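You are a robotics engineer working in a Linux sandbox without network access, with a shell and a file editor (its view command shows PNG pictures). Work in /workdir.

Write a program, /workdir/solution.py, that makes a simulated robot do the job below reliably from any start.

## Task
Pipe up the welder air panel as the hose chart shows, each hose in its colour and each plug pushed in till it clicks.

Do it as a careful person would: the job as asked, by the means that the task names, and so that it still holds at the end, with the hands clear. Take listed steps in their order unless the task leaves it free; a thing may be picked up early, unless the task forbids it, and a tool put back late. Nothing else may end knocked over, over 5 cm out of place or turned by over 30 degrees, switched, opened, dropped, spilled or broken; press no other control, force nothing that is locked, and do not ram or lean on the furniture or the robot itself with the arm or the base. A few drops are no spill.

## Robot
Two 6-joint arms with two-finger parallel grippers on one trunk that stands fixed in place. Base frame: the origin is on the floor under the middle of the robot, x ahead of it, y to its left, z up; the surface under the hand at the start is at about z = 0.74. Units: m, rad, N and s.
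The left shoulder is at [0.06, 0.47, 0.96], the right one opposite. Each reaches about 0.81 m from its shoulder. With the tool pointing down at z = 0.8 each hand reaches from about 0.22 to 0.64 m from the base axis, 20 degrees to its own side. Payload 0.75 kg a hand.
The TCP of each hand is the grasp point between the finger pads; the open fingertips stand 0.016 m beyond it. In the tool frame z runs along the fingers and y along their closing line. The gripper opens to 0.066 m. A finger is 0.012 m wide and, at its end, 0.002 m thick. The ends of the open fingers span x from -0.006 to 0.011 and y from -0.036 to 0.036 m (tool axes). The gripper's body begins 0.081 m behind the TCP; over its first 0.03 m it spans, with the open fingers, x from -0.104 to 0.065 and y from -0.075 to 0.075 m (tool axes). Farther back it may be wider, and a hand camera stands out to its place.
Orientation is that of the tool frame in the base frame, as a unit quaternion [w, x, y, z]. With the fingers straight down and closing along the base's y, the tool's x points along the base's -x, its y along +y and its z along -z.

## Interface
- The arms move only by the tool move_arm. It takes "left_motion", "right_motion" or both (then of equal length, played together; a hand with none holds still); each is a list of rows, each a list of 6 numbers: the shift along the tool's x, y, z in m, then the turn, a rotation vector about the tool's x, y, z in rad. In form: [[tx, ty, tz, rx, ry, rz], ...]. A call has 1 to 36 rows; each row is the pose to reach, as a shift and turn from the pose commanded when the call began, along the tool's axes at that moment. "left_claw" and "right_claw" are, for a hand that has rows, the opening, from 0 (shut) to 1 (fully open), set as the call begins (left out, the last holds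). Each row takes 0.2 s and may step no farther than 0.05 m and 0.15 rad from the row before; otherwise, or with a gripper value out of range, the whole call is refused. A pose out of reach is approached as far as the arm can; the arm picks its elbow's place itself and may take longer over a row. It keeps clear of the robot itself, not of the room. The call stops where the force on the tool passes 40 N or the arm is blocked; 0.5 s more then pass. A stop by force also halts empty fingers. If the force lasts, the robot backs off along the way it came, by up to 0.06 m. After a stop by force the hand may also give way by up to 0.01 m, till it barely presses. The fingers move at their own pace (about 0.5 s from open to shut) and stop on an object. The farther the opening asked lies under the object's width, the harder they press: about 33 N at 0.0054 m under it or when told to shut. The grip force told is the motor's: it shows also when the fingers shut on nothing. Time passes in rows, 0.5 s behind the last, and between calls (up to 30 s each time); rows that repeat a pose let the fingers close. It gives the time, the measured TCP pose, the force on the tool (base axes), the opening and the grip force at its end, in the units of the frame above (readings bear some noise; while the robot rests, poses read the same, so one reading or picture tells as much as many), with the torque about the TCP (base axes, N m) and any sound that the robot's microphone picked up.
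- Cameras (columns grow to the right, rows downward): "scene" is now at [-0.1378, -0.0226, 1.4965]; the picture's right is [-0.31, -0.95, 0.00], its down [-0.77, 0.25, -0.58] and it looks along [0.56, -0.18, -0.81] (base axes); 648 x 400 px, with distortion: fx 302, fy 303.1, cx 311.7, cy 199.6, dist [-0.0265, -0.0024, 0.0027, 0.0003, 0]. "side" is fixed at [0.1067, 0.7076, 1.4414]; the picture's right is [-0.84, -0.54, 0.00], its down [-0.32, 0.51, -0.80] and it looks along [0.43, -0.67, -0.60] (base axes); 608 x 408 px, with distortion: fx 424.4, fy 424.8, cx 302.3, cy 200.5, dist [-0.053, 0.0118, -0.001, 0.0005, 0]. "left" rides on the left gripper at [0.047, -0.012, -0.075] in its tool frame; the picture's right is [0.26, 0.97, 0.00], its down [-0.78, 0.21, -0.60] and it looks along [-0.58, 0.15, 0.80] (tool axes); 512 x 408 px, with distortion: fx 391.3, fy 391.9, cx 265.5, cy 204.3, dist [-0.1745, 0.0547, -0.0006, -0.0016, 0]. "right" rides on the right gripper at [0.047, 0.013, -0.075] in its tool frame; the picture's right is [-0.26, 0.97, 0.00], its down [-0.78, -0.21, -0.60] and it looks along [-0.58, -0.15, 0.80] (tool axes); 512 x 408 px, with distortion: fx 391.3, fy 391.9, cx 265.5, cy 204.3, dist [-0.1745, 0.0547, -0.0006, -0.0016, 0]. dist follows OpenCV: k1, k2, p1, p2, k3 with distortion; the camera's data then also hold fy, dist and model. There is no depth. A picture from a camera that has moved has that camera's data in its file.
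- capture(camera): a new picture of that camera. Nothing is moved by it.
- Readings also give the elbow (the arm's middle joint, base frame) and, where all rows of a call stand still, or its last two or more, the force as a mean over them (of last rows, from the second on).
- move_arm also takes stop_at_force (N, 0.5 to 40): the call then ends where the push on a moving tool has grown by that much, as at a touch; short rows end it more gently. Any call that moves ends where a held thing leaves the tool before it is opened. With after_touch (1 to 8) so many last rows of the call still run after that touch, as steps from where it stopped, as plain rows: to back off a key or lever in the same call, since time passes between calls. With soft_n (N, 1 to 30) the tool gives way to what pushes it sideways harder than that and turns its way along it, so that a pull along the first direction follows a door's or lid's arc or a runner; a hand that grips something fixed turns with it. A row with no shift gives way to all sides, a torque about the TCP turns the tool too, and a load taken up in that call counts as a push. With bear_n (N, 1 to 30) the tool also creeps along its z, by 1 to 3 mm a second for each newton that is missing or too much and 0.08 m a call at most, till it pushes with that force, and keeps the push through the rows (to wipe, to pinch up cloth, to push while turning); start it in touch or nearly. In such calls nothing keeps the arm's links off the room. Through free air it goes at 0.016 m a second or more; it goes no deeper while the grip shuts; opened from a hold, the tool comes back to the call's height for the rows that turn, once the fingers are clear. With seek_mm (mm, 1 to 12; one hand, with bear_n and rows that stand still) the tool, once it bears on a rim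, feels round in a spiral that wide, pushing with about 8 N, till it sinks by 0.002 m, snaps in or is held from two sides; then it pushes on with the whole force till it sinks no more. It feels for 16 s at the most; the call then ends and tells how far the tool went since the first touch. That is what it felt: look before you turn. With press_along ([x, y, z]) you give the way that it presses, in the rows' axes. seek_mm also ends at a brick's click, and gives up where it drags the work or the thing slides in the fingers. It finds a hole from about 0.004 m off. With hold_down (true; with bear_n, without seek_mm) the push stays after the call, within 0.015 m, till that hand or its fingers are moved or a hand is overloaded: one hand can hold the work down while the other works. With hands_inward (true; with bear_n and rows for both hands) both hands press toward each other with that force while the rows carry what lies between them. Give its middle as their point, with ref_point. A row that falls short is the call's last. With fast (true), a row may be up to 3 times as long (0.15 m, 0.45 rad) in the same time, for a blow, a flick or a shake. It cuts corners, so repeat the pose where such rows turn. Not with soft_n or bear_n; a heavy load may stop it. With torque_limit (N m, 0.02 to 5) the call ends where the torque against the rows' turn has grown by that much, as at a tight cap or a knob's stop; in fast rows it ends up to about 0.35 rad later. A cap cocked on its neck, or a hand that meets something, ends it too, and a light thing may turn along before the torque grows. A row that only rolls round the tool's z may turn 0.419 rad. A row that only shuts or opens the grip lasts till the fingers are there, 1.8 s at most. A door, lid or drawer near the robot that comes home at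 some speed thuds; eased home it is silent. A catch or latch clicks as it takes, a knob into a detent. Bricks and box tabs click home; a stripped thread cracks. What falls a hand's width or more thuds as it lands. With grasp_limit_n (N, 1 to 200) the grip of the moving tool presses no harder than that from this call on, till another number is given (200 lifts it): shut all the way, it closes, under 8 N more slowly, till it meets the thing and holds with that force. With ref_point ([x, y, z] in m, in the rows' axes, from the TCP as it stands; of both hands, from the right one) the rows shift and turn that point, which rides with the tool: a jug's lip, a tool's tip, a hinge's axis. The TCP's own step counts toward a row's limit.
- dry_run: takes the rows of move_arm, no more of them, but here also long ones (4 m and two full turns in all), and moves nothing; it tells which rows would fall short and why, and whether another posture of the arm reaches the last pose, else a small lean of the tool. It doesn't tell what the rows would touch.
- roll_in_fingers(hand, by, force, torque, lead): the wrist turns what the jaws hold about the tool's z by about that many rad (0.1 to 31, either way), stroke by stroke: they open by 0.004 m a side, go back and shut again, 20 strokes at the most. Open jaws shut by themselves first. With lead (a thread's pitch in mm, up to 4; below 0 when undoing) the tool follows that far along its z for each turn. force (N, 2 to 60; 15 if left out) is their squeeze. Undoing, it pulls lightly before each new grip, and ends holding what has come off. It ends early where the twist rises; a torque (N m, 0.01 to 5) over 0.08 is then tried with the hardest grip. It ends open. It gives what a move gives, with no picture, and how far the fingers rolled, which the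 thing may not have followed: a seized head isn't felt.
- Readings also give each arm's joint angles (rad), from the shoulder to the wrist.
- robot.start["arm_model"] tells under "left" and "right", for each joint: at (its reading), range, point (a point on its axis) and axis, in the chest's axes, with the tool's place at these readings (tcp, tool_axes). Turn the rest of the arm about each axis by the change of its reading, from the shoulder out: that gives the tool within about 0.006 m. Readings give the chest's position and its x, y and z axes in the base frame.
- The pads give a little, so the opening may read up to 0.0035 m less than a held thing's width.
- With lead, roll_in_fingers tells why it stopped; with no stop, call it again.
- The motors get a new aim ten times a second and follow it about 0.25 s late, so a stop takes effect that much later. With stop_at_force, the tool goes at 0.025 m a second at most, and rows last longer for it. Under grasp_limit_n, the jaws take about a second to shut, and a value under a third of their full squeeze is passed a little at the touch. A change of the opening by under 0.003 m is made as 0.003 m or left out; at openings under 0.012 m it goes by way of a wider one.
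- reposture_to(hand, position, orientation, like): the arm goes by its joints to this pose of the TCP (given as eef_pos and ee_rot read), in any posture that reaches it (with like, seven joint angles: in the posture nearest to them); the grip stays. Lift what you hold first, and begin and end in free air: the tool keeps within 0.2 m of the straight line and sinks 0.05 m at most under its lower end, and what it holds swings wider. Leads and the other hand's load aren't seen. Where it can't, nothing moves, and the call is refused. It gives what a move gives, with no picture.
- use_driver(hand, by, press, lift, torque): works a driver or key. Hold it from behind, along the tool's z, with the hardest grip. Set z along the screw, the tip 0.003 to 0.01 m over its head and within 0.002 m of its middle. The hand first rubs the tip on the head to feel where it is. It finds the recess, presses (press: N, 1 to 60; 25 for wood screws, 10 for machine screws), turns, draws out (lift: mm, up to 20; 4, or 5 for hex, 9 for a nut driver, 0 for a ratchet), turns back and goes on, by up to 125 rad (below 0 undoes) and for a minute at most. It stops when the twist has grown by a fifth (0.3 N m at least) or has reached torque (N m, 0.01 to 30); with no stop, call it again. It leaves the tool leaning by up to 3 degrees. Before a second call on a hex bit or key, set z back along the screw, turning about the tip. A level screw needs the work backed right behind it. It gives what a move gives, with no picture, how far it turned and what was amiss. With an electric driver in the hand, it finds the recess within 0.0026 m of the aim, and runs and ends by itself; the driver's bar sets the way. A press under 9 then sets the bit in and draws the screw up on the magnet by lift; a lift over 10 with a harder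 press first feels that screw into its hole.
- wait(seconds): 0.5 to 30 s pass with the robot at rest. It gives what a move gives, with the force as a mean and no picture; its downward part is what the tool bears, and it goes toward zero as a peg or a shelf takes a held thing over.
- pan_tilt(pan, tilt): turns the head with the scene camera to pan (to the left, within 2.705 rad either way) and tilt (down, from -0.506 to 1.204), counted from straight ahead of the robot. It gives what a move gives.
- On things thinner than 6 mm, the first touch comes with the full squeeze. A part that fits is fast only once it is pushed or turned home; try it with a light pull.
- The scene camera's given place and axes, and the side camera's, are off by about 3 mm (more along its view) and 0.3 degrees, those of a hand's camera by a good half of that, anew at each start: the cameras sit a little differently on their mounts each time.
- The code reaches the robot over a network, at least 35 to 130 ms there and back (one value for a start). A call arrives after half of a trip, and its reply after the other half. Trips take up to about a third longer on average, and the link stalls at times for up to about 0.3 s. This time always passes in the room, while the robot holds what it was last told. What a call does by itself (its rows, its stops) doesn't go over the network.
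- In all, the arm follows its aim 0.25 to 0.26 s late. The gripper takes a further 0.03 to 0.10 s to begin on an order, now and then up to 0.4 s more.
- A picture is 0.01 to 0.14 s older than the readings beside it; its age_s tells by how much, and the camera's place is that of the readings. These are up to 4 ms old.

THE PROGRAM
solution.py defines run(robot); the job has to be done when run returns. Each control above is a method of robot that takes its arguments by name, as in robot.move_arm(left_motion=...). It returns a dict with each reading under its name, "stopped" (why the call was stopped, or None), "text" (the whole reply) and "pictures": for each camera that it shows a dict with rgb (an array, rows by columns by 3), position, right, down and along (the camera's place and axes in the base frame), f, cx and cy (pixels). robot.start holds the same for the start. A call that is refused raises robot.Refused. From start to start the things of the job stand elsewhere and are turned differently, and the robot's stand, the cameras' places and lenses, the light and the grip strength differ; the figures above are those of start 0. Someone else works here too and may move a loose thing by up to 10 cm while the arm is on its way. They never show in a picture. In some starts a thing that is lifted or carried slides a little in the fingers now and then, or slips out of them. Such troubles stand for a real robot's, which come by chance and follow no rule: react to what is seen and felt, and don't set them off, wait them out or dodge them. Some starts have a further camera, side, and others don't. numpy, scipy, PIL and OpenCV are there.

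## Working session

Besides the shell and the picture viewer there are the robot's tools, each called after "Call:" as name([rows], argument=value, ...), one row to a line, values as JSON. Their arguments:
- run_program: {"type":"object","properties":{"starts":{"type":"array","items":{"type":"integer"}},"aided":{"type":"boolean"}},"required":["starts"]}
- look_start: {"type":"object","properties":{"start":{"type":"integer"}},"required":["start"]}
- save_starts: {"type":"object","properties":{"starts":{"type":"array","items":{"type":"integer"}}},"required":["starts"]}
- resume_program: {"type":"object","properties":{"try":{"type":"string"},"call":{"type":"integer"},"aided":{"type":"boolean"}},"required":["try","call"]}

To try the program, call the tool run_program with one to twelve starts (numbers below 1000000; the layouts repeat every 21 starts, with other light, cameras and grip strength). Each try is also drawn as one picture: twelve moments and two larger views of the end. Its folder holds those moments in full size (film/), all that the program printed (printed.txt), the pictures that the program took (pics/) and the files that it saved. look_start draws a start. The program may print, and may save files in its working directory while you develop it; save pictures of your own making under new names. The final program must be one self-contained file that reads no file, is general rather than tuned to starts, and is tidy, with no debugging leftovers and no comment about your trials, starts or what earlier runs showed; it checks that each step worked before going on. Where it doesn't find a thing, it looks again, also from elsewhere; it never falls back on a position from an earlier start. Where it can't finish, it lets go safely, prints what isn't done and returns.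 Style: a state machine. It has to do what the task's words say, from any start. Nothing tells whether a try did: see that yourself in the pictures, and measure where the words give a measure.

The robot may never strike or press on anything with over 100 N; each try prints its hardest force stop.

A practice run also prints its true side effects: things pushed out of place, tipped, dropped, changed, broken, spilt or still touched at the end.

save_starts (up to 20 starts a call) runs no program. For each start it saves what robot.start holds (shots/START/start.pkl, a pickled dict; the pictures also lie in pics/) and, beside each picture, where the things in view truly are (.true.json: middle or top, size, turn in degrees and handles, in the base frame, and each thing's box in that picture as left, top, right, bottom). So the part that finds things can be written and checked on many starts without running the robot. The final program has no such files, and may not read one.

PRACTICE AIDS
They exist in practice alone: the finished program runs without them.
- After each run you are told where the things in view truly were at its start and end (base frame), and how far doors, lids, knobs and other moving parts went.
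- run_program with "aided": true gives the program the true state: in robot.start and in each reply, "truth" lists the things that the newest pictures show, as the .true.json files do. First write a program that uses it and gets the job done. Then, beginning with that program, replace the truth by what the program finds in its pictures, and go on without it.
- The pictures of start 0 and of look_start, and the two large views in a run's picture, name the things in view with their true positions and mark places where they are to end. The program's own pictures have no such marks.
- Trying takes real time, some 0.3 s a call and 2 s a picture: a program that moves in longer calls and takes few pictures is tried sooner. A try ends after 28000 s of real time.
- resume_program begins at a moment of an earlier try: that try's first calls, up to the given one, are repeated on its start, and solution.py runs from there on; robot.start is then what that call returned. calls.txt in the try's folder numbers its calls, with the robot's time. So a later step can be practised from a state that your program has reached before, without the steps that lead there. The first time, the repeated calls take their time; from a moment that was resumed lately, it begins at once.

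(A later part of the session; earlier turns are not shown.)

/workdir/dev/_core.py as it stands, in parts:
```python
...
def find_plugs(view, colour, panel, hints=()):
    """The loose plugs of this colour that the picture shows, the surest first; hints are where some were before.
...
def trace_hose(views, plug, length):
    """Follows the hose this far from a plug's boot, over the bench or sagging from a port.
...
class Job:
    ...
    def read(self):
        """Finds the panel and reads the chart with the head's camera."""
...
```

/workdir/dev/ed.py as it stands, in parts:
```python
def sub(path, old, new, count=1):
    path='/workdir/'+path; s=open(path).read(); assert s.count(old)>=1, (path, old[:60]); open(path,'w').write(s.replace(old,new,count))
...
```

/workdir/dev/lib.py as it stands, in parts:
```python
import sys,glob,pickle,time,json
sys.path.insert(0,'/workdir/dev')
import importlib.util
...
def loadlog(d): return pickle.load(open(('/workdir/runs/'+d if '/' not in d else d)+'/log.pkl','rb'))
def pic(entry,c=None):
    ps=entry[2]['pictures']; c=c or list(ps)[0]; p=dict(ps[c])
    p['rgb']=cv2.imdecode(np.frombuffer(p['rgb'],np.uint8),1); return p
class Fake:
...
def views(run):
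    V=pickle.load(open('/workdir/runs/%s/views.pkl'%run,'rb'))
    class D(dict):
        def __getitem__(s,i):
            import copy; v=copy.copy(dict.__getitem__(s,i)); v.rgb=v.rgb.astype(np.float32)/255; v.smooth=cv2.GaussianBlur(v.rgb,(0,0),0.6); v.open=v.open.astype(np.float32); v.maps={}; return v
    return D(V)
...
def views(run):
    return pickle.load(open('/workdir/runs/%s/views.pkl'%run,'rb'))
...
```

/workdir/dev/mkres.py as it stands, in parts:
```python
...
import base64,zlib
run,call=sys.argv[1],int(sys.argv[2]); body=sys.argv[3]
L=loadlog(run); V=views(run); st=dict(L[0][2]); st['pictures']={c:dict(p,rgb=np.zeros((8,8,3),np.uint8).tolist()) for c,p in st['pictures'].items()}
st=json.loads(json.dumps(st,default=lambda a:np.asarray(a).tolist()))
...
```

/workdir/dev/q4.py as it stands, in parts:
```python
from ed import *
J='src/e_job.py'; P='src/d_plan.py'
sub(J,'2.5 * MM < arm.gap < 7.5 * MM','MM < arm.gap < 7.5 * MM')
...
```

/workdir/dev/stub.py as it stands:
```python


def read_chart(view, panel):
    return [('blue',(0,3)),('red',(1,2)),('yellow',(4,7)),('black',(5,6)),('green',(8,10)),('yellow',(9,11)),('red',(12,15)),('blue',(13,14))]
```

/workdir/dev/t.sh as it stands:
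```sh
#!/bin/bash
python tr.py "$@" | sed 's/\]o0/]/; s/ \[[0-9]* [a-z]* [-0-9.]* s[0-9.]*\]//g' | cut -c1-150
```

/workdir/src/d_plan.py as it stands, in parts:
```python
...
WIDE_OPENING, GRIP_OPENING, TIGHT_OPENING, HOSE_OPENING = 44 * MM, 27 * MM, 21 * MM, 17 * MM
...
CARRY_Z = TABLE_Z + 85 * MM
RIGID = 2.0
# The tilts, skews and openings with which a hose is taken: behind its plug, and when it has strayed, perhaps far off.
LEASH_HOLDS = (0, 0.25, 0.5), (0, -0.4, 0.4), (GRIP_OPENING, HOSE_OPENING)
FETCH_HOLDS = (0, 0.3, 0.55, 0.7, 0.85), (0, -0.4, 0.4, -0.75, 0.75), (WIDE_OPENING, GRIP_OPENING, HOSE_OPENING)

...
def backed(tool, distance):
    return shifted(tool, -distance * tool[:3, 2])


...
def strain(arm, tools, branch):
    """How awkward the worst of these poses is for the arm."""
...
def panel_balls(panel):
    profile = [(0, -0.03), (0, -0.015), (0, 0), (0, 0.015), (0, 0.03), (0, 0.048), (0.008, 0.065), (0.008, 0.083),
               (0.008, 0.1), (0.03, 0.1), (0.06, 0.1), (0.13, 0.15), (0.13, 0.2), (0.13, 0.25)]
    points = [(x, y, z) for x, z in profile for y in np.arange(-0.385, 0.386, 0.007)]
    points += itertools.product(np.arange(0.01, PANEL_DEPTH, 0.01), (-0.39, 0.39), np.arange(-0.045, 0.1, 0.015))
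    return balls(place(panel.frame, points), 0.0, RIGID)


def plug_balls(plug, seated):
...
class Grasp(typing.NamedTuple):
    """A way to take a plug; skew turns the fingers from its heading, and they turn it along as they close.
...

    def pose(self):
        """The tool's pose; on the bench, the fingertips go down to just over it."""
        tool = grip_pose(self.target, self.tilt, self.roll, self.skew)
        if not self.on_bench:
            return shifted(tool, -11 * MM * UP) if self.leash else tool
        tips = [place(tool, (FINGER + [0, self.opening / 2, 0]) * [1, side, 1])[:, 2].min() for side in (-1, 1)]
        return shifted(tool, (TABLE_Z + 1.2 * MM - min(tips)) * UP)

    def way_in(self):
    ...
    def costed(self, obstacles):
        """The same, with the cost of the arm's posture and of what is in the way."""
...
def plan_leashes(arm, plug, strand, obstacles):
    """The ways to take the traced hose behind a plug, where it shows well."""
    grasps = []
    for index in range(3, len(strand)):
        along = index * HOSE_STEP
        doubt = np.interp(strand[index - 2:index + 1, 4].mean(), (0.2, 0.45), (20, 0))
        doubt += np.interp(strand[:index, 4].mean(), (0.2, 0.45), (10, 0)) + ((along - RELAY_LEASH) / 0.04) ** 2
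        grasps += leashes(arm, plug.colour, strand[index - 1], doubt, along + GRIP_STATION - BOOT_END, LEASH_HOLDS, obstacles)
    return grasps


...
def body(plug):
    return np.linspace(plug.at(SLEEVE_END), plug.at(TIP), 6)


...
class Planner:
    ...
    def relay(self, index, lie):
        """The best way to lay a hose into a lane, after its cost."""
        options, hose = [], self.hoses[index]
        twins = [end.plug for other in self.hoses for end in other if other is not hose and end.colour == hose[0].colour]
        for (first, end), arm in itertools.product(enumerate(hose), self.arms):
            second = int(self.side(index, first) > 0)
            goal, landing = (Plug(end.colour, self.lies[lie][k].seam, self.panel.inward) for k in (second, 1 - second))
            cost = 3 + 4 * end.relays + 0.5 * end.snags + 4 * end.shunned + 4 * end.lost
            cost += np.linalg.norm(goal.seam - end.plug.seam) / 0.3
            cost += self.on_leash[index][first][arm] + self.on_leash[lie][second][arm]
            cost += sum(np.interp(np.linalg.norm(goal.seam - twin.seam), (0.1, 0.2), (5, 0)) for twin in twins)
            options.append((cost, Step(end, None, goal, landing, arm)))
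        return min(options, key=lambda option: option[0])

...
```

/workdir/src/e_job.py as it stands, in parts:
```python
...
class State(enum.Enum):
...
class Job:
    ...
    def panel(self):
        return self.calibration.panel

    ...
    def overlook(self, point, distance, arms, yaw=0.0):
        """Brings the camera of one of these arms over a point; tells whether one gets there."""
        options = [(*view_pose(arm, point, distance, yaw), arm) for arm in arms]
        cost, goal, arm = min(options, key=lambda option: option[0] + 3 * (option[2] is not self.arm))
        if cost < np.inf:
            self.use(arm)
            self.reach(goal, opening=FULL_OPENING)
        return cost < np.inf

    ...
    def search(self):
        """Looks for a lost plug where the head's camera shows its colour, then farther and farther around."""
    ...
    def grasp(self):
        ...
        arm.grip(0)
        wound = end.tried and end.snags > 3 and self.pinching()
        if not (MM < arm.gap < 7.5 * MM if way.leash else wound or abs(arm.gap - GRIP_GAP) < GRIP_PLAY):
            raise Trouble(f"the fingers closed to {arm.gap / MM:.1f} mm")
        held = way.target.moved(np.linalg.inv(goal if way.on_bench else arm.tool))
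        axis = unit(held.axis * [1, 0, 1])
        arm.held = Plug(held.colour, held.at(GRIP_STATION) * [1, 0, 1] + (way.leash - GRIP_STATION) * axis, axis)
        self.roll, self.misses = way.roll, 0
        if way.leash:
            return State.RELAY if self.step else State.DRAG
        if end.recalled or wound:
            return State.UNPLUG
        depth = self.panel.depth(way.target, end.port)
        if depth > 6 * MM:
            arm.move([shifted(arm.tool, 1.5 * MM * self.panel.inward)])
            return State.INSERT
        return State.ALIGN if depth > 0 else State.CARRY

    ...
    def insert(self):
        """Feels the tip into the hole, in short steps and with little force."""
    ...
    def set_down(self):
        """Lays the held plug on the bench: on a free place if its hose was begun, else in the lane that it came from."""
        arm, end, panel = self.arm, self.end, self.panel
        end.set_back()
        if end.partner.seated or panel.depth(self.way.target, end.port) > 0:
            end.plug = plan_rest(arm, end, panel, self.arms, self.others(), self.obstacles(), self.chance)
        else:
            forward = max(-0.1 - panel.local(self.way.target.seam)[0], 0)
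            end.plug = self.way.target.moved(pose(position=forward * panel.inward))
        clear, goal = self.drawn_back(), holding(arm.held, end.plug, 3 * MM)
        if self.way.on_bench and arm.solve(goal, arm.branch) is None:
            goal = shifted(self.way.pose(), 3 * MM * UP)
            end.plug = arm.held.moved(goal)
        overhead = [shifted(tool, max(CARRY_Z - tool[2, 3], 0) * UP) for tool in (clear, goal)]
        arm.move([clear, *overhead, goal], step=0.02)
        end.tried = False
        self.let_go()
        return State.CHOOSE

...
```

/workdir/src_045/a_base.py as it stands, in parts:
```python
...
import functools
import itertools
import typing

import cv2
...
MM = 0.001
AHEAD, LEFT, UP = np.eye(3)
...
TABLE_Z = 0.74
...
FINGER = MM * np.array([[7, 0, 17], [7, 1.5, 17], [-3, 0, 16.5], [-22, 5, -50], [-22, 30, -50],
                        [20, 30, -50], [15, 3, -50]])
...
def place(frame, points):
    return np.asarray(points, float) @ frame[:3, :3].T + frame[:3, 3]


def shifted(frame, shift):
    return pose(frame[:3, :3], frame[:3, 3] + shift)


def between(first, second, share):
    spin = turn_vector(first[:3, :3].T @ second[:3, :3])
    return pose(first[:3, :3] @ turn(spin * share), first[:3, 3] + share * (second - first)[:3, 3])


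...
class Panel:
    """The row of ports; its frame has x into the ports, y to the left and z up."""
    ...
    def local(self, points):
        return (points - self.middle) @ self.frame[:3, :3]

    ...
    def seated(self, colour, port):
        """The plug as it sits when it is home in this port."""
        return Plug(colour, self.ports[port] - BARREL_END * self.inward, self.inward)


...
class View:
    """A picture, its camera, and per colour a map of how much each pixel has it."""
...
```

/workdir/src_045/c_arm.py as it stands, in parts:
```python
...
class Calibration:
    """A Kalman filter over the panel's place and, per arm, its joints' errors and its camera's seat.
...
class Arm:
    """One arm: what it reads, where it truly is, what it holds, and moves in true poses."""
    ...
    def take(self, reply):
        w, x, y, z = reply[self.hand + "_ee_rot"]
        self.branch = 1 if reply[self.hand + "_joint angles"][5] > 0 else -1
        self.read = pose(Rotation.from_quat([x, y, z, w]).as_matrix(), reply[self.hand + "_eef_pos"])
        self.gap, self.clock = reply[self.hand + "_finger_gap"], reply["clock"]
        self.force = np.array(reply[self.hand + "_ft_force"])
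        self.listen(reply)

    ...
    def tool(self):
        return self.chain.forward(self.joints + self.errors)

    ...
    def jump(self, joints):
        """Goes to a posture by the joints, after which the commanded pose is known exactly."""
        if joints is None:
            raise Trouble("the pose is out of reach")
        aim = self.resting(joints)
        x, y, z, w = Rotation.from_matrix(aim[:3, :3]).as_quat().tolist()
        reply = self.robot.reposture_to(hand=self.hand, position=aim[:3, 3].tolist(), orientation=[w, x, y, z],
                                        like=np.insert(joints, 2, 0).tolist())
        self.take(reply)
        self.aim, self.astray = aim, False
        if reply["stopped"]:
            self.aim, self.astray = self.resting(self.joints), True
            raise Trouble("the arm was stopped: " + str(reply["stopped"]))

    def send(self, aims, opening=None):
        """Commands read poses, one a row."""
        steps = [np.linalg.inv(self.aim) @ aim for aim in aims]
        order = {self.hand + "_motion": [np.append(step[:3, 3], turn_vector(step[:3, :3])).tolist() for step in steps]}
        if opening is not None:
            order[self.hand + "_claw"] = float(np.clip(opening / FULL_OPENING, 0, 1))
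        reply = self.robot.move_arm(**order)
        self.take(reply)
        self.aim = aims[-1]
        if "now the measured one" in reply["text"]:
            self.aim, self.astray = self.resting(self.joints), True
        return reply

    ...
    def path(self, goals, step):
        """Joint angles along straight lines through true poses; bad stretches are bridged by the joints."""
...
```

```bash
cd /workdir/dev; grep -n "^FINGER\|^TABLE_Z\|^BENCH_END\|BENCH_END =" -B1 -A1 ../src/*.py | cut -c1-170; cat > /tmp/e.py <<'E'
import sys; sys.path.insert(0,'/workdir/dev')
from ed import *
A='src/a_base.py'; C='src/c_arm.py'; P='src/d_plan.py'; J='src/e_job.py'
sub(A,'import itertools\n','import itertools\nimport re\n')
sub(C,'''        """Commands read poses, one a row."""
''','''        """Commands read poses, one a row. A row that comes too near the robot's body is cut short, and is the last."""
''')
sub(C,'''        self.take(reply)
        self.aim = aims[-1]
        if "now the measured one" in reply["text"]:
''','''        self.take(reply)
        cut = re.search(r"row (\\d+): the arm would meet the robot's body; short by ([\\d.]+) m", reply["text"])
        if cut:
            start, goal = [self.aim, *aims][int(cut[1]) - 1:][:2]
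            aims = [between(goal, start, min(float(cut[2]) / max(np.linalg.norm((goal - start)[:3, 3]), MM), 1))]
        self.aim = aims[-1]
        if "now the measured one" in reply["text"]:
''')
sub(P,'''RIGID = 2.0
''','''RIGID = 2.0
# How near to the robot's body the fingertips are let come on the bench.
NEAREST_X = 0.225
''')
sub(P,'''    def pose(self):
        """The tool's pose; on the bench, the fingertips go down to just over it."""
''','''    def fingers(self, tool):
        return np.vstack([place(tool, (FINGER + [0, self.opening / 2, 0]) * [1, side, 1]) for side in (-1, 1)])

    def pose(self):
        """The tool's pose; on the bench, the fingertips go down to just over it."""
''')
sub(P,'''        tips = [place(tool, (FINGER + [0, self.opening / 2, 0]) * [1, side, 1])[:, 2].min() for side in (-1, 1)]
        return shifted(tool, (TABLE_Z + 1.2 * MM - min(tips)) * UP)
''','''        return shifted(tool, (TABLE_Z + 1.2 * MM - self.fingers(tool)[:, 2].min()) * UP)
''')
sub(P,'''        if cost < np.inf:
            cost += strain(self.arm, [tool, backed(tool, 0.04), shifted(tool, 0.07 * UP)], self.branch)
''','''        if cost < np.inf:
            cost += strain(self.arm, [tool, backed(tool, 0.04), shifted(tool, 0.07 * UP)], self.branch)
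            cost += (max(NEAREST_X - min(x for x, _, z in self.fingers(tool) if z < tool[2, 3] + 0.02), 0) / (4 * MM)) ** 2
''')
sub(P,'''    """The ways to take the traced hose behind a plug, where it shows well."""
    grasps = []
''','''    """The ways to take the traced hose behind a plug, where it shows well, and as a last resort the plug itself."""
    grasps = [Grasp(16 + (skew / 0.2) ** 2, arm, 1, tilt, 0.0, skew, GRIP_OPENING + 0.025 * abs(skew), plug).costed(obstacles)
              for tilt, skew in itertools.product((0, 0.25, 0.5), (0, -0.3, 0.3, -0.6, 0.6))]
''')
sub(J,'''        if way.leash:
            return State.RELAY if self.step else State.DRAG
''','''        if self.step is not None and self.step.port is None:
            return State.RELAY
        if way.leash:
            return State.DRAG
''')
sub(J,'''            forward = max(-0.1 - panel.local(self.way.target.seam)[0], 0)
''','''            forward = max(-0.1 - panel.local(self.way.target.seam)[0], 0) * (self.way.target.axis @ panel.inward > 0.3)
''')
E
python /tmp/e.py; awk 'length>130' ../src/*.py; cat > dead1.py <<'E'
from lib import *
run='046_start201'; L=loadlog(run); V=views(run); st=loadlog('045_start201')[0][2]
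st=dict(st); st['pictures']={c:dict(p,rgb=np.zeros((8,8,3),np.uint8)) for c,p in st['pictures'].items()}
print(FINGER)
def view(i):
    d=dict.__getitem__(V,i); v=View(pic(L[i])); v.frame=d['frame']; v.tool=d['tool']; return v,d
for i,cols in ((9,None),(98,None),(123,None),(125,None)):
    if i not in V: continue
    v,d=view(i); panel=Panel(*d['panel']); arm=Arm(Fake(st),'right'); cal=Calibration(d['panel']); cal.state=d['state']; arm.calibration=cal
    ob=np.vstack([panel_balls(panel)]+[plug_balls(panel.seated(c,int(p)),True) for c,p in d['seated']])
    for plug in find_plugs(v,'blue',panel):
        G=sorted(plan_leashes(arm,plug,trace_hose([v],plug,0.11),ob),key=lambda g:g.cost)
        print(i,(panel.local(plug.seam)*1000).round(),'yaw %.0f'%np.degrees(np.arctan2(plug.axis[1],plug.axis[0])))
        for g in G[:3]: print('     cost %.1f tilt %.2f skew %.1f leash %.0f'%(g.cost,g.tilt,g.skew,g.leash*1000),'tcp',g.pose()[:3,3].round(3))
E
python dead1.py; head -3 ../runs/046_start201/calls.txt; sed -n '690,697p;803,808p' ../runs/046_start201/calls.txt
```

```text
../src/a_base.py-26-# The bench and the panel's make: ports per block from left to right, and their spacing.
../src/a_base.py:27:TABLE_Z = 0.74
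../src/a_base.py-28-BLOCKS = (2, 3, 1, 4, 1, 3, 2)
--
../src/a_base.py-31-# How high and deep the panel is, and how far it and the bench reach to each side of its middle.
../src/a_base.py:32:PANEL_TOP, PANEL_DEPTH, PANEL_END, BENCH_END = 0.14, 0.08, 0.4, 0.7
../src/a_base.py-33-
--
../src/a_base.py-42-# The hull of one finger in tool axes, with y counted outward from its pad.
../src/a_base.py:43:FINGER = MM * np.array([[7, 0, 17], [7, 1.5, 17], [-3, 0, 16.5], [-22, 5, -50], [-22, 30, -50],
../src/a_base.py-44-                        [20, 30, -50], [15, 3, -50]])
[[ 0.007   0.      0.017 ]
 [ 0.007   0.0015  0.017 ]
 [-0.003   0.      0.0165]
 [-0.022   0.005  -0.05  ]
 [-0.022   0.03   -0.05  ]
 [ 0.02    0.03   -0.05  ]
 [ 0.015   0.003  -0.05  ]]
9 [-347. -133.  -42.] yaw 117
     cost 25.6 tilt 0.50 skew 0.0 leash 43 tcp [ 0.222 -0.285  0.759]
     cost 25.7 tilt 0.50 skew 0.0 leash 49 tcp [ 0.222 -0.291  0.759]
     cost 26.0 tilt 0.00 skew 0.0 leash 49 tcp [ 0.221 -0.285  0.758]
9 [-336. -116.  -42.] yaw 145
     cost 1.7 tilt 0.00 skew 0.0 leash 67 tcp [ 0.242 -0.275  0.758]
     cost 1.7 tilt 0.00 skew 0.0 leash 61 tcp [ 0.243 -0.269  0.758]
     cost 1.9 tilt 0.00 skew 0.0 leash 55 tcp [ 0.243 -0.263  0.758]
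98 [-343.  -60.  -42.] yaw 148
     cost 1.6 tilt 0.00 skew 0.0 leash 91 tcp [ 0.238 -0.241  0.758]
     cost 1.7 tilt 0.00 skew 0.0 leash 85 tcp [ 0.238 -0.235  0.758]
     cost 1.7 tilt 0.00 skew 0.0 leash 97 tcp [ 0.238 -0.247  0.758]
98 [-349.  -81.  -41.] yaw 122
     cost 17.4 tilt 0.50 skew 0.0 leash 49 tcp [ 0.225 -0.236  0.759]
     cost 17.8 tilt 0.00 skew 0.0 leash 55 tcp [ 0.224 -0.236  0.758]
     cost 19.0 tilt 0.00 skew 0.0 leash 61 tcp [ 0.224 -0.242  0.758]
123 [-102. -236.  -41.] yaw -161
     cost 20.2 tilt 0.00 skew -0.3 leash 0 tcp [ 0.45  -0.336  0.758]
     cost 22.3 tilt 0.00 skew 0.3 leash 0 tcp [ 0.45  -0.337  0.758]
     cost 25.2 tilt 0.00 skew -0.6 leash 0 tcp [ 0.45  -0.335  0.758]
123 [ -64. -141.  -40.] yaw 123
     cost inf tilt 0.00 skew 0.0 leash 0 tcp [ 0.485 -0.247  0.758]
     cost inf tilt 0.00 skew -0.3 leash 0 tcp [ 0.486 -0.246  0.758]
     cost inf tilt 0.00 skew 0.3 leash 0 tcp [ 0.485 -0.247  0.758]
125 [-101. -236.  -42.] yaw -161
     cost 20.3 tilt 0.00 skew -0.3 leash 0 tcp [ 0.45  -0.336  0.758]
     cost 22.9 tilt 0.00 skew 0.3 leash 0 tcp [ 0.45  -0.337  0.758]
     cost 25.2 tilt 0.00 skew -0.6 leash 0 tcp [ 0.45  -0.336  0.758]
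125 [ -68. -132.  -42.] yaw 137
     cost 56.3 tilt 0.00 skew 0.6 leash 0 tcp [ 0.481 -0.238  0.758]
     cost inf tilt 0.00 skew 0.0 leash 0 tcp [ 0.482 -0.237  0.758]
     cost inf tilt 0.00 skew -0.3 leash 0 tcp [ 0.482 -0.237  0.758]
1 2.5 s reposture_to
2 4.2 s reposture_to
3 5.4 s pan_tilt
690 1024.7 s move_arm
691 1024.8 s capture
692 1027.3 s move_arm
693 1027.3 s capture
694 1028.1 s reposture_to
695 1029.5 s move_arm
696 1029.6 s capture
697 1032.2 s move_arm
803 1224.6 s move_arm
804 1226.3 s move_arm
805 1227.1 s reposture_to
806 1228.7 s move_arm
807 1232.8 s move_arm
808 1232.8 s capture
```

```bash
cd /workdir/dev; cat > /tmp/e.py <<'E'
import sys; sys.path.insert(0,'/workdir/dev')
from ed import *
P='src/d_plan.py'
sub(P,'''    def fingers(self, tool):
        return np.vstack([place(tool, (FINGER + [0, self.opening / 2, 0]) * [1, side, 1]) for side in (-1, 1)])
''','''    def fingertips(self, tool):
        return np.vstack([place(tool, (FINGER[:3] + [0, self.opening / 2, 0]) * [1, side, 1]) for side in (-1, 1)])
''')
sub(P,'self.fingers(tool)[:, 2].min()','self.fingertips(tool)[:, 2].min()')
sub(P,'''min(x for x, _, z in self.fingers(tool) if z < tool[2, 3] + 0.02)''','''self.fingertips(tool)[:, 0].min()''')
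sub(P,'''# How near to the robot's body the fingertips are let come on the bench.''','''# How near the fingertips can come to the robot's body.''')
sub(P,'''            cost += np.linalg.norm(goal.seam - end.plug.seam) / 0.3
''','''            cost += np.linalg.norm(goal.seam - end.plug.seam) / 0.3 + 1.5 * max(end.snags - end.partner.snags, 0)
''')
E
python /tmp/e.py; awk 'length>130' ../src/*.py; python dead1.py | sed -n '8,12p;24,28p'; python - <<'E'
import re
s=open('mkres.py').read()
s=s.replace("run,call=sys.argv[1],int(sys.argv[2]); body=sys.argv[3]","run,call=sys.argv[1],int(sys.argv[2]); body=sys.argv[3]; first=sys.argv[4] if len(sys.argv)>4 else run").replace("st=dict(L[0][2])","st=dict(loadlog(first)[0][2])")
open('mkres.py','w').write(s)
E
python mkres.py 046_start201 123 "put(15,-127,-415,-12); put(12,-157,-556,-57); put(13,-102,-236,-161); put(14,-64,-141,123); E[14].relays=E[13].relays=5; return State.CHOOSE" 045_start201; sed -n '814,818p' ../runs/046_start201/calls.txt; cd ..; ./build.sh 32 dev/xr.py
```

```text
9 [-347. -133.  -42.] yaw 117
     cost 25.6 tilt 0.50 skew 0.0 leash 43 tcp [ 0.222 -0.285  0.759]
     cost 25.7 tilt 0.50 skew 0.0 leash 49 tcp [ 0.222 -0.291  0.759]
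     cost 26.0 tilt 0.00 skew 0.0 leash 49 tcp [ 0.221 -0.285  0.758]
9 [-336. -116.  -42.] yaw 145
123 [-102. -236.  -41.] yaw -161
     cost 20.2 tilt 0.00 skew -0.3 leash 0 tcp [ 0.45  -0.336  0.758]
     cost 22.3 tilt 0.00 skew 0.3 leash 0 tcp [ 0.45  -0.337  0.758]
     cost 25.2 tilt 0.00 skew -0.6 leash 0 tcp [ 0.45  -0.335  0.758]
123 [ -64. -141.  -40.] yaw 123
814 1243.1 s capture
815 1245.7 s move_arm
816 1245.8 s capture
817 1250.2 s move_arm
818 1250.3 s capture
```

Call:
resume_program(try="046_start201", call=816)

```text
start 201: the program ran to its end; ended at 1555 s after 198 calls; force stops 0; side effects: none; picture: runs/048_start201/film.png
truly, at the start (base frame, m): blue air hose middle [0.259, 0.105, 0.745]; blue hose plug middle [0.359, 0.162, 0.748], turned -74.0 degrees; blue hose plug middle [0.374, 0.099, 0.748], turned -81.0 degrees; red air hose middle [0.359, 0.263, 0.744]; red hose plug middle [0.47, 0.289, 0.748], turned -89.0 degrees; red hose plug middle [0.471, 0.241, 0.748], turned -89.0 degrees; yellow air hose middle [0.386, 0.097, 0.744]; yellow hose plug middle [0.498, 0.081, 0.748], turned -111.0 degrees; yellow hose plug middle [0.481, 0.036, 0.748], turned -111.0 degrees; black air hose middle [0.296, -0.185, 0.744]; black hose plug middle [0.39, -0.122, 0.748], turned -68.0 degrees; black hose plug middle [0.408, -0.166, 0.748], turned -68.0 degrees; green air hose middle [0.375, -0.085, 0.744]; green hose plug middle [0.481, -0.078, 0.748], turned -88.0 degrees; green hose plug middle [0.483, -0.126, 0.748], turned -89.0 degrees; yellow air hose middle [0.293, -0.345, 0.744]
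truly, at the end (base frame, m): blue air hose middle [0.442, 0.181, 0.781]; blue hose plug middle [0.539, 0.113, 0.79], turned -91.0 degrees; blue hose plug middle [0.538, 0.251, 0.79], turned -89.0 degrees; red air hose middle [0.43, 0.18, 0.769]; red hose plug middle [0.538, 0.209, 0.79], turned -90.0 degrees; red hose plug middle [0.538, 0.155, 0.79], turned -90.0 degrees; yellow air hose middle [0.446, -0.004, 0.789]; yellow hose plug middle [0.539, -0.078, 0.79], turned -92.0 degrees; yellow hose plug middle [0.539, 0.071, 0.79], turned -89.0 degrees; black air hose middle [0.43, -0.008, 0.771]; black hose plug middle [0.538, -0.037, 0.789], turned 90.0 degrees; black hose plug middle [0.539, 0.017, 0.79], turned 90.0 degrees; green air hose middle [0.434, -0.155, 0.772]; green hose plug middle [0.539, -0.121, 0.79], turned -90.0 degrees; green hose plug middle [0.539, -0.217, 0.79], turned -90.0 degrees; yellow air hose middle [0.441, -0.214, 0.777]
ALL seated 16 setbacks 18 clock 1555 real 373
```

```bash
cd /workdir/dev; ./t.sh 048_start201 | head -30; grep "^PLAN\|^GRASP" ../runs/048_start201/trace.txt | cut -c1-14 | uniq -c | head -20
```

```text
 !t=1251 #5 plan: there is no room for the fingers x17
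blue13 t=1364 #39 r 0.00 c16.0 at [-105 -226 8]/-110/1 s0.89 >[-140 -352 8] g14.7
blue13 t=1394 #57 r b-1 0.65 c3.9 at [-141 -327 9]/7/5 s0.92 >[-33 -335 8] g15.0 {-0.1,-1.1>15.5 f41/15!}
blue14 t=1434 #90 r 0.65 r-0.06 k0.2 o32 c4.3 at [-126 -258 7]/-104/0 s0.96 g14.7 {-0.5,0.0>16.2 f24/14!}
red15 t=1468 #120 r b-1 0.75 c4.9 at [-127 -415 7]/-12/0 s0.93 >[-71 -481 8]o1 g14.4 {0.8,-0.7>15.2 f24/13!}
red12 t=1503 #150 r 0.55 c0.9 at [-152 -555 7]/-110/0 s0.99 g14.7 {0.4,-0.6>15.8 f24/13!}
 INSPECT  t=1528 #174 [n
      6 PLAN blue14 t=
      2 PLAN blue13 t=
      1 PLAN blue14 t=
      1 PLAN blue13 t=
      2 PLAN blue14 t=
      3 PLAN blue13 t=
      2 PLAN blue14 t=
      1 PLAN blue13 t=
      1 PLAN blue14 t=
      2 PLAN blue13 t=
      1 GRASP blue13 t
      1 PLAN blue13 t=
      1 GRASP blue13 t
      1 PLAN blue14 t=
      1 GRASP blue14 t
      1 PLAN red15 t=1
      1 GRASP red15 t=
      1 PLAN red12 t=1
      1 GRASP red12 t=
```

View /workdir/runs/048_start201/film.png

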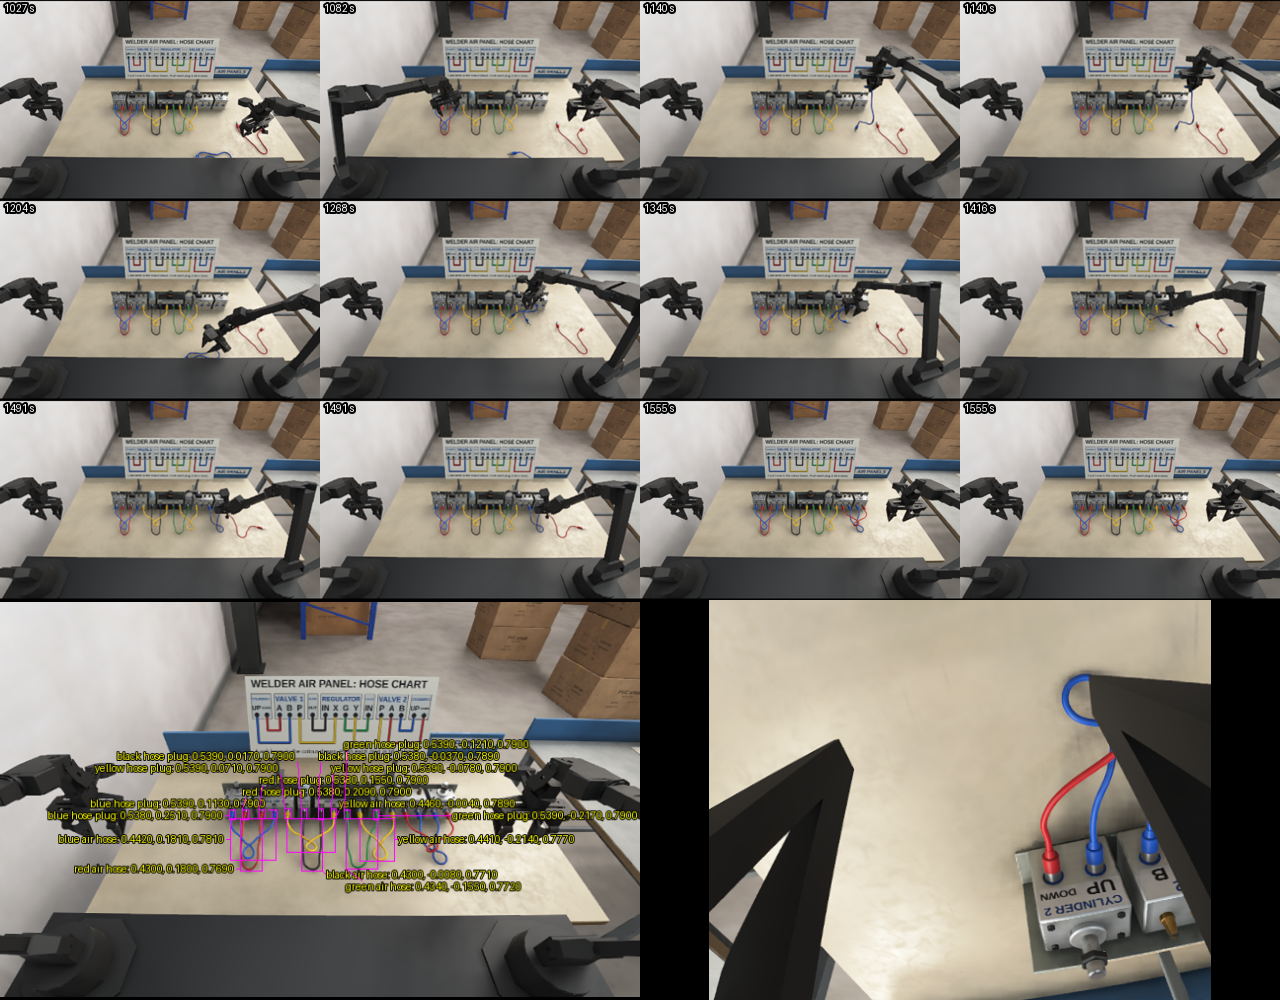

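```bash
cd /workdir; ls; cat build.sh; wc -l src/*; diff -r src src_045 | head -150
```

```text
build.sh
dev
pics
runs
shots
solution.py
solution_038.py
solution_041.py
src
src_008
src_010
src_012
src_016
src_017
src_018
src_020
src_022
src_026
src_031
src_037
src_038
src_039
src_045
start0
#!/bin/bash
# usage: build.sh LIMIT [extra files]   (dev build)   |   build.sh final
cd /workdir
if [ "$1" = final ]; then cat src/[a-z]_*.py > solution.py; exit; fi
L=$1; shift
python - "$L" "$@" <<'P'
import sys,glob
s=''.join(open(f).read() for f in sorted(glob.glob('src/[a-z]_*.py')))
if 'def read_chart' not in s: s+=open('dev/stub.py').read()
s+=open('dev/tail.py').read().replace('LIMIT_PLACEHOLDER',sys.argv[1]).replace('EXTRA_PLACEHOLDER',''.join(open(f).read() for f in sys.argv[2:]))
open('solution.py','w').write(s); compile(s,'s','exec')
P
   239 src/a_base.py
   103 src/b_panel.py
   393 src/b_plug.py
    57 src/b_sheet.py
   322 src/c_arm.py
   577 src/d_plan.py
   631 src/e_job.py
  2322 total
diff -r src/a_base.py src_045/a_base.py
11d10
< import re
diff -r src/c_arm.py src_045/c_arm.py
206c206
<         """Commands read poses, one a row. A row that comes too near the robot's body is cut short, and is the last."""
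---
>         """Commands read poses, one a row."""
213,216d212
<         cut = re.search(r"row (\d+): the arm would meet the robot's body; short by ([\d.]+) m", reply["text"])
<         if cut:
<             start, goal = [self.aim, *aims][int(cut[1]) - 1:][:2]
<             aims = [between(goal, start, min(float(cut[2]) / max(np.linalg.norm((goal - start)[:3, 3]), MM), 1))]
diff -r src/d_plan.py src_045/d_plan.py
12,13d11
< # How near the fingertips can come to the robot's body.
< NEAREST_X = 0.225
57c55
<     for tilt, roll in itertools.product((-0.6, -0.4, -0.2, 0, 0.2), np.linspace(-0.45, 0.45, 7)):
---
>     for tilt, roll in itertools.product((-0.2, 0, 0.2), np.linspace(-0.45, 0.45, 7)):
152,154d149
<     def fingertips(self, tool):
<         return np.vstack([place(tool, (FINGER[:3] + [0, self.opening / 2, 0]) * [1, side, 1]) for side in (-1, 1)])
< 
160c155,156
<         return shifted(tool, (TABLE_Z + 1.2 * MM - self.fingertips(tool)[:, 2].min()) * UP)
---
>         tips = [place(tool, (FINGER + [0, self.opening / 2, 0]) * [1, side, 1])[:, 2].min() for side in (-1, 1)]
>         return shifted(tool, (TABLE_Z + 1.2 * MM - min(tips)) * UP)
180d175
<             cost += (max(NEAREST_X - self.fingertips(tool)[:, 0].min(), 0) / (4 * MM)) ** 2
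213,215c208,209
<     """The ways to take the traced hose behind a plug, where it shows well, and as a last resort the plug itself."""
<     grasps = [Grasp(16 + (skew / 0.2) ** 2, arm, 1, tilt, 0.0, skew, GRIP_OPENING + 0.025 * abs(skew), plug).costed(obstacles)
<               for tilt, skew in itertools.product((0, 0.25, 0.5), (0, -0.3, 0.3, -0.6, 0.6))]
---
>     """The ways to take the traced hose behind a plug, where it shows well."""
>     grasps = []
507c501
<             cost += np.linalg.norm(goal.seam - end.plug.seam) / 0.3 + 1.5 * max(end.snags - end.partner.snags, 0)
---
>             cost += np.linalg.norm(goal.seam - end.plug.seam) / 0.3
diff -r src/e_job.py src_045/e_job.py
229c229
<         end, point = self.end, np.append(np.clip(point[0], 0.25, self.panel.middle[0] - 0.03), point[1:])
---
>         end, point = self.end, np.append(np.clip(point[0], 0.33, self.panel.middle[0] - 0.03), point[1:])
435,436d434
<         if self.step is not None and self.step.port is None:
<             return State.RELAY
438c436
<             return State.DRAG
---
>             return State.RELAY if self.step else State.DRAG
571c569
<             forward = max(-0.1 - panel.local(self.way.target.seam)[0], 0) * (self.way.target.axis @ panel.inward > 0.3)
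---
>             forward = max(-0.1 - panel.local(self.way.target.seam)[0], 0)
```

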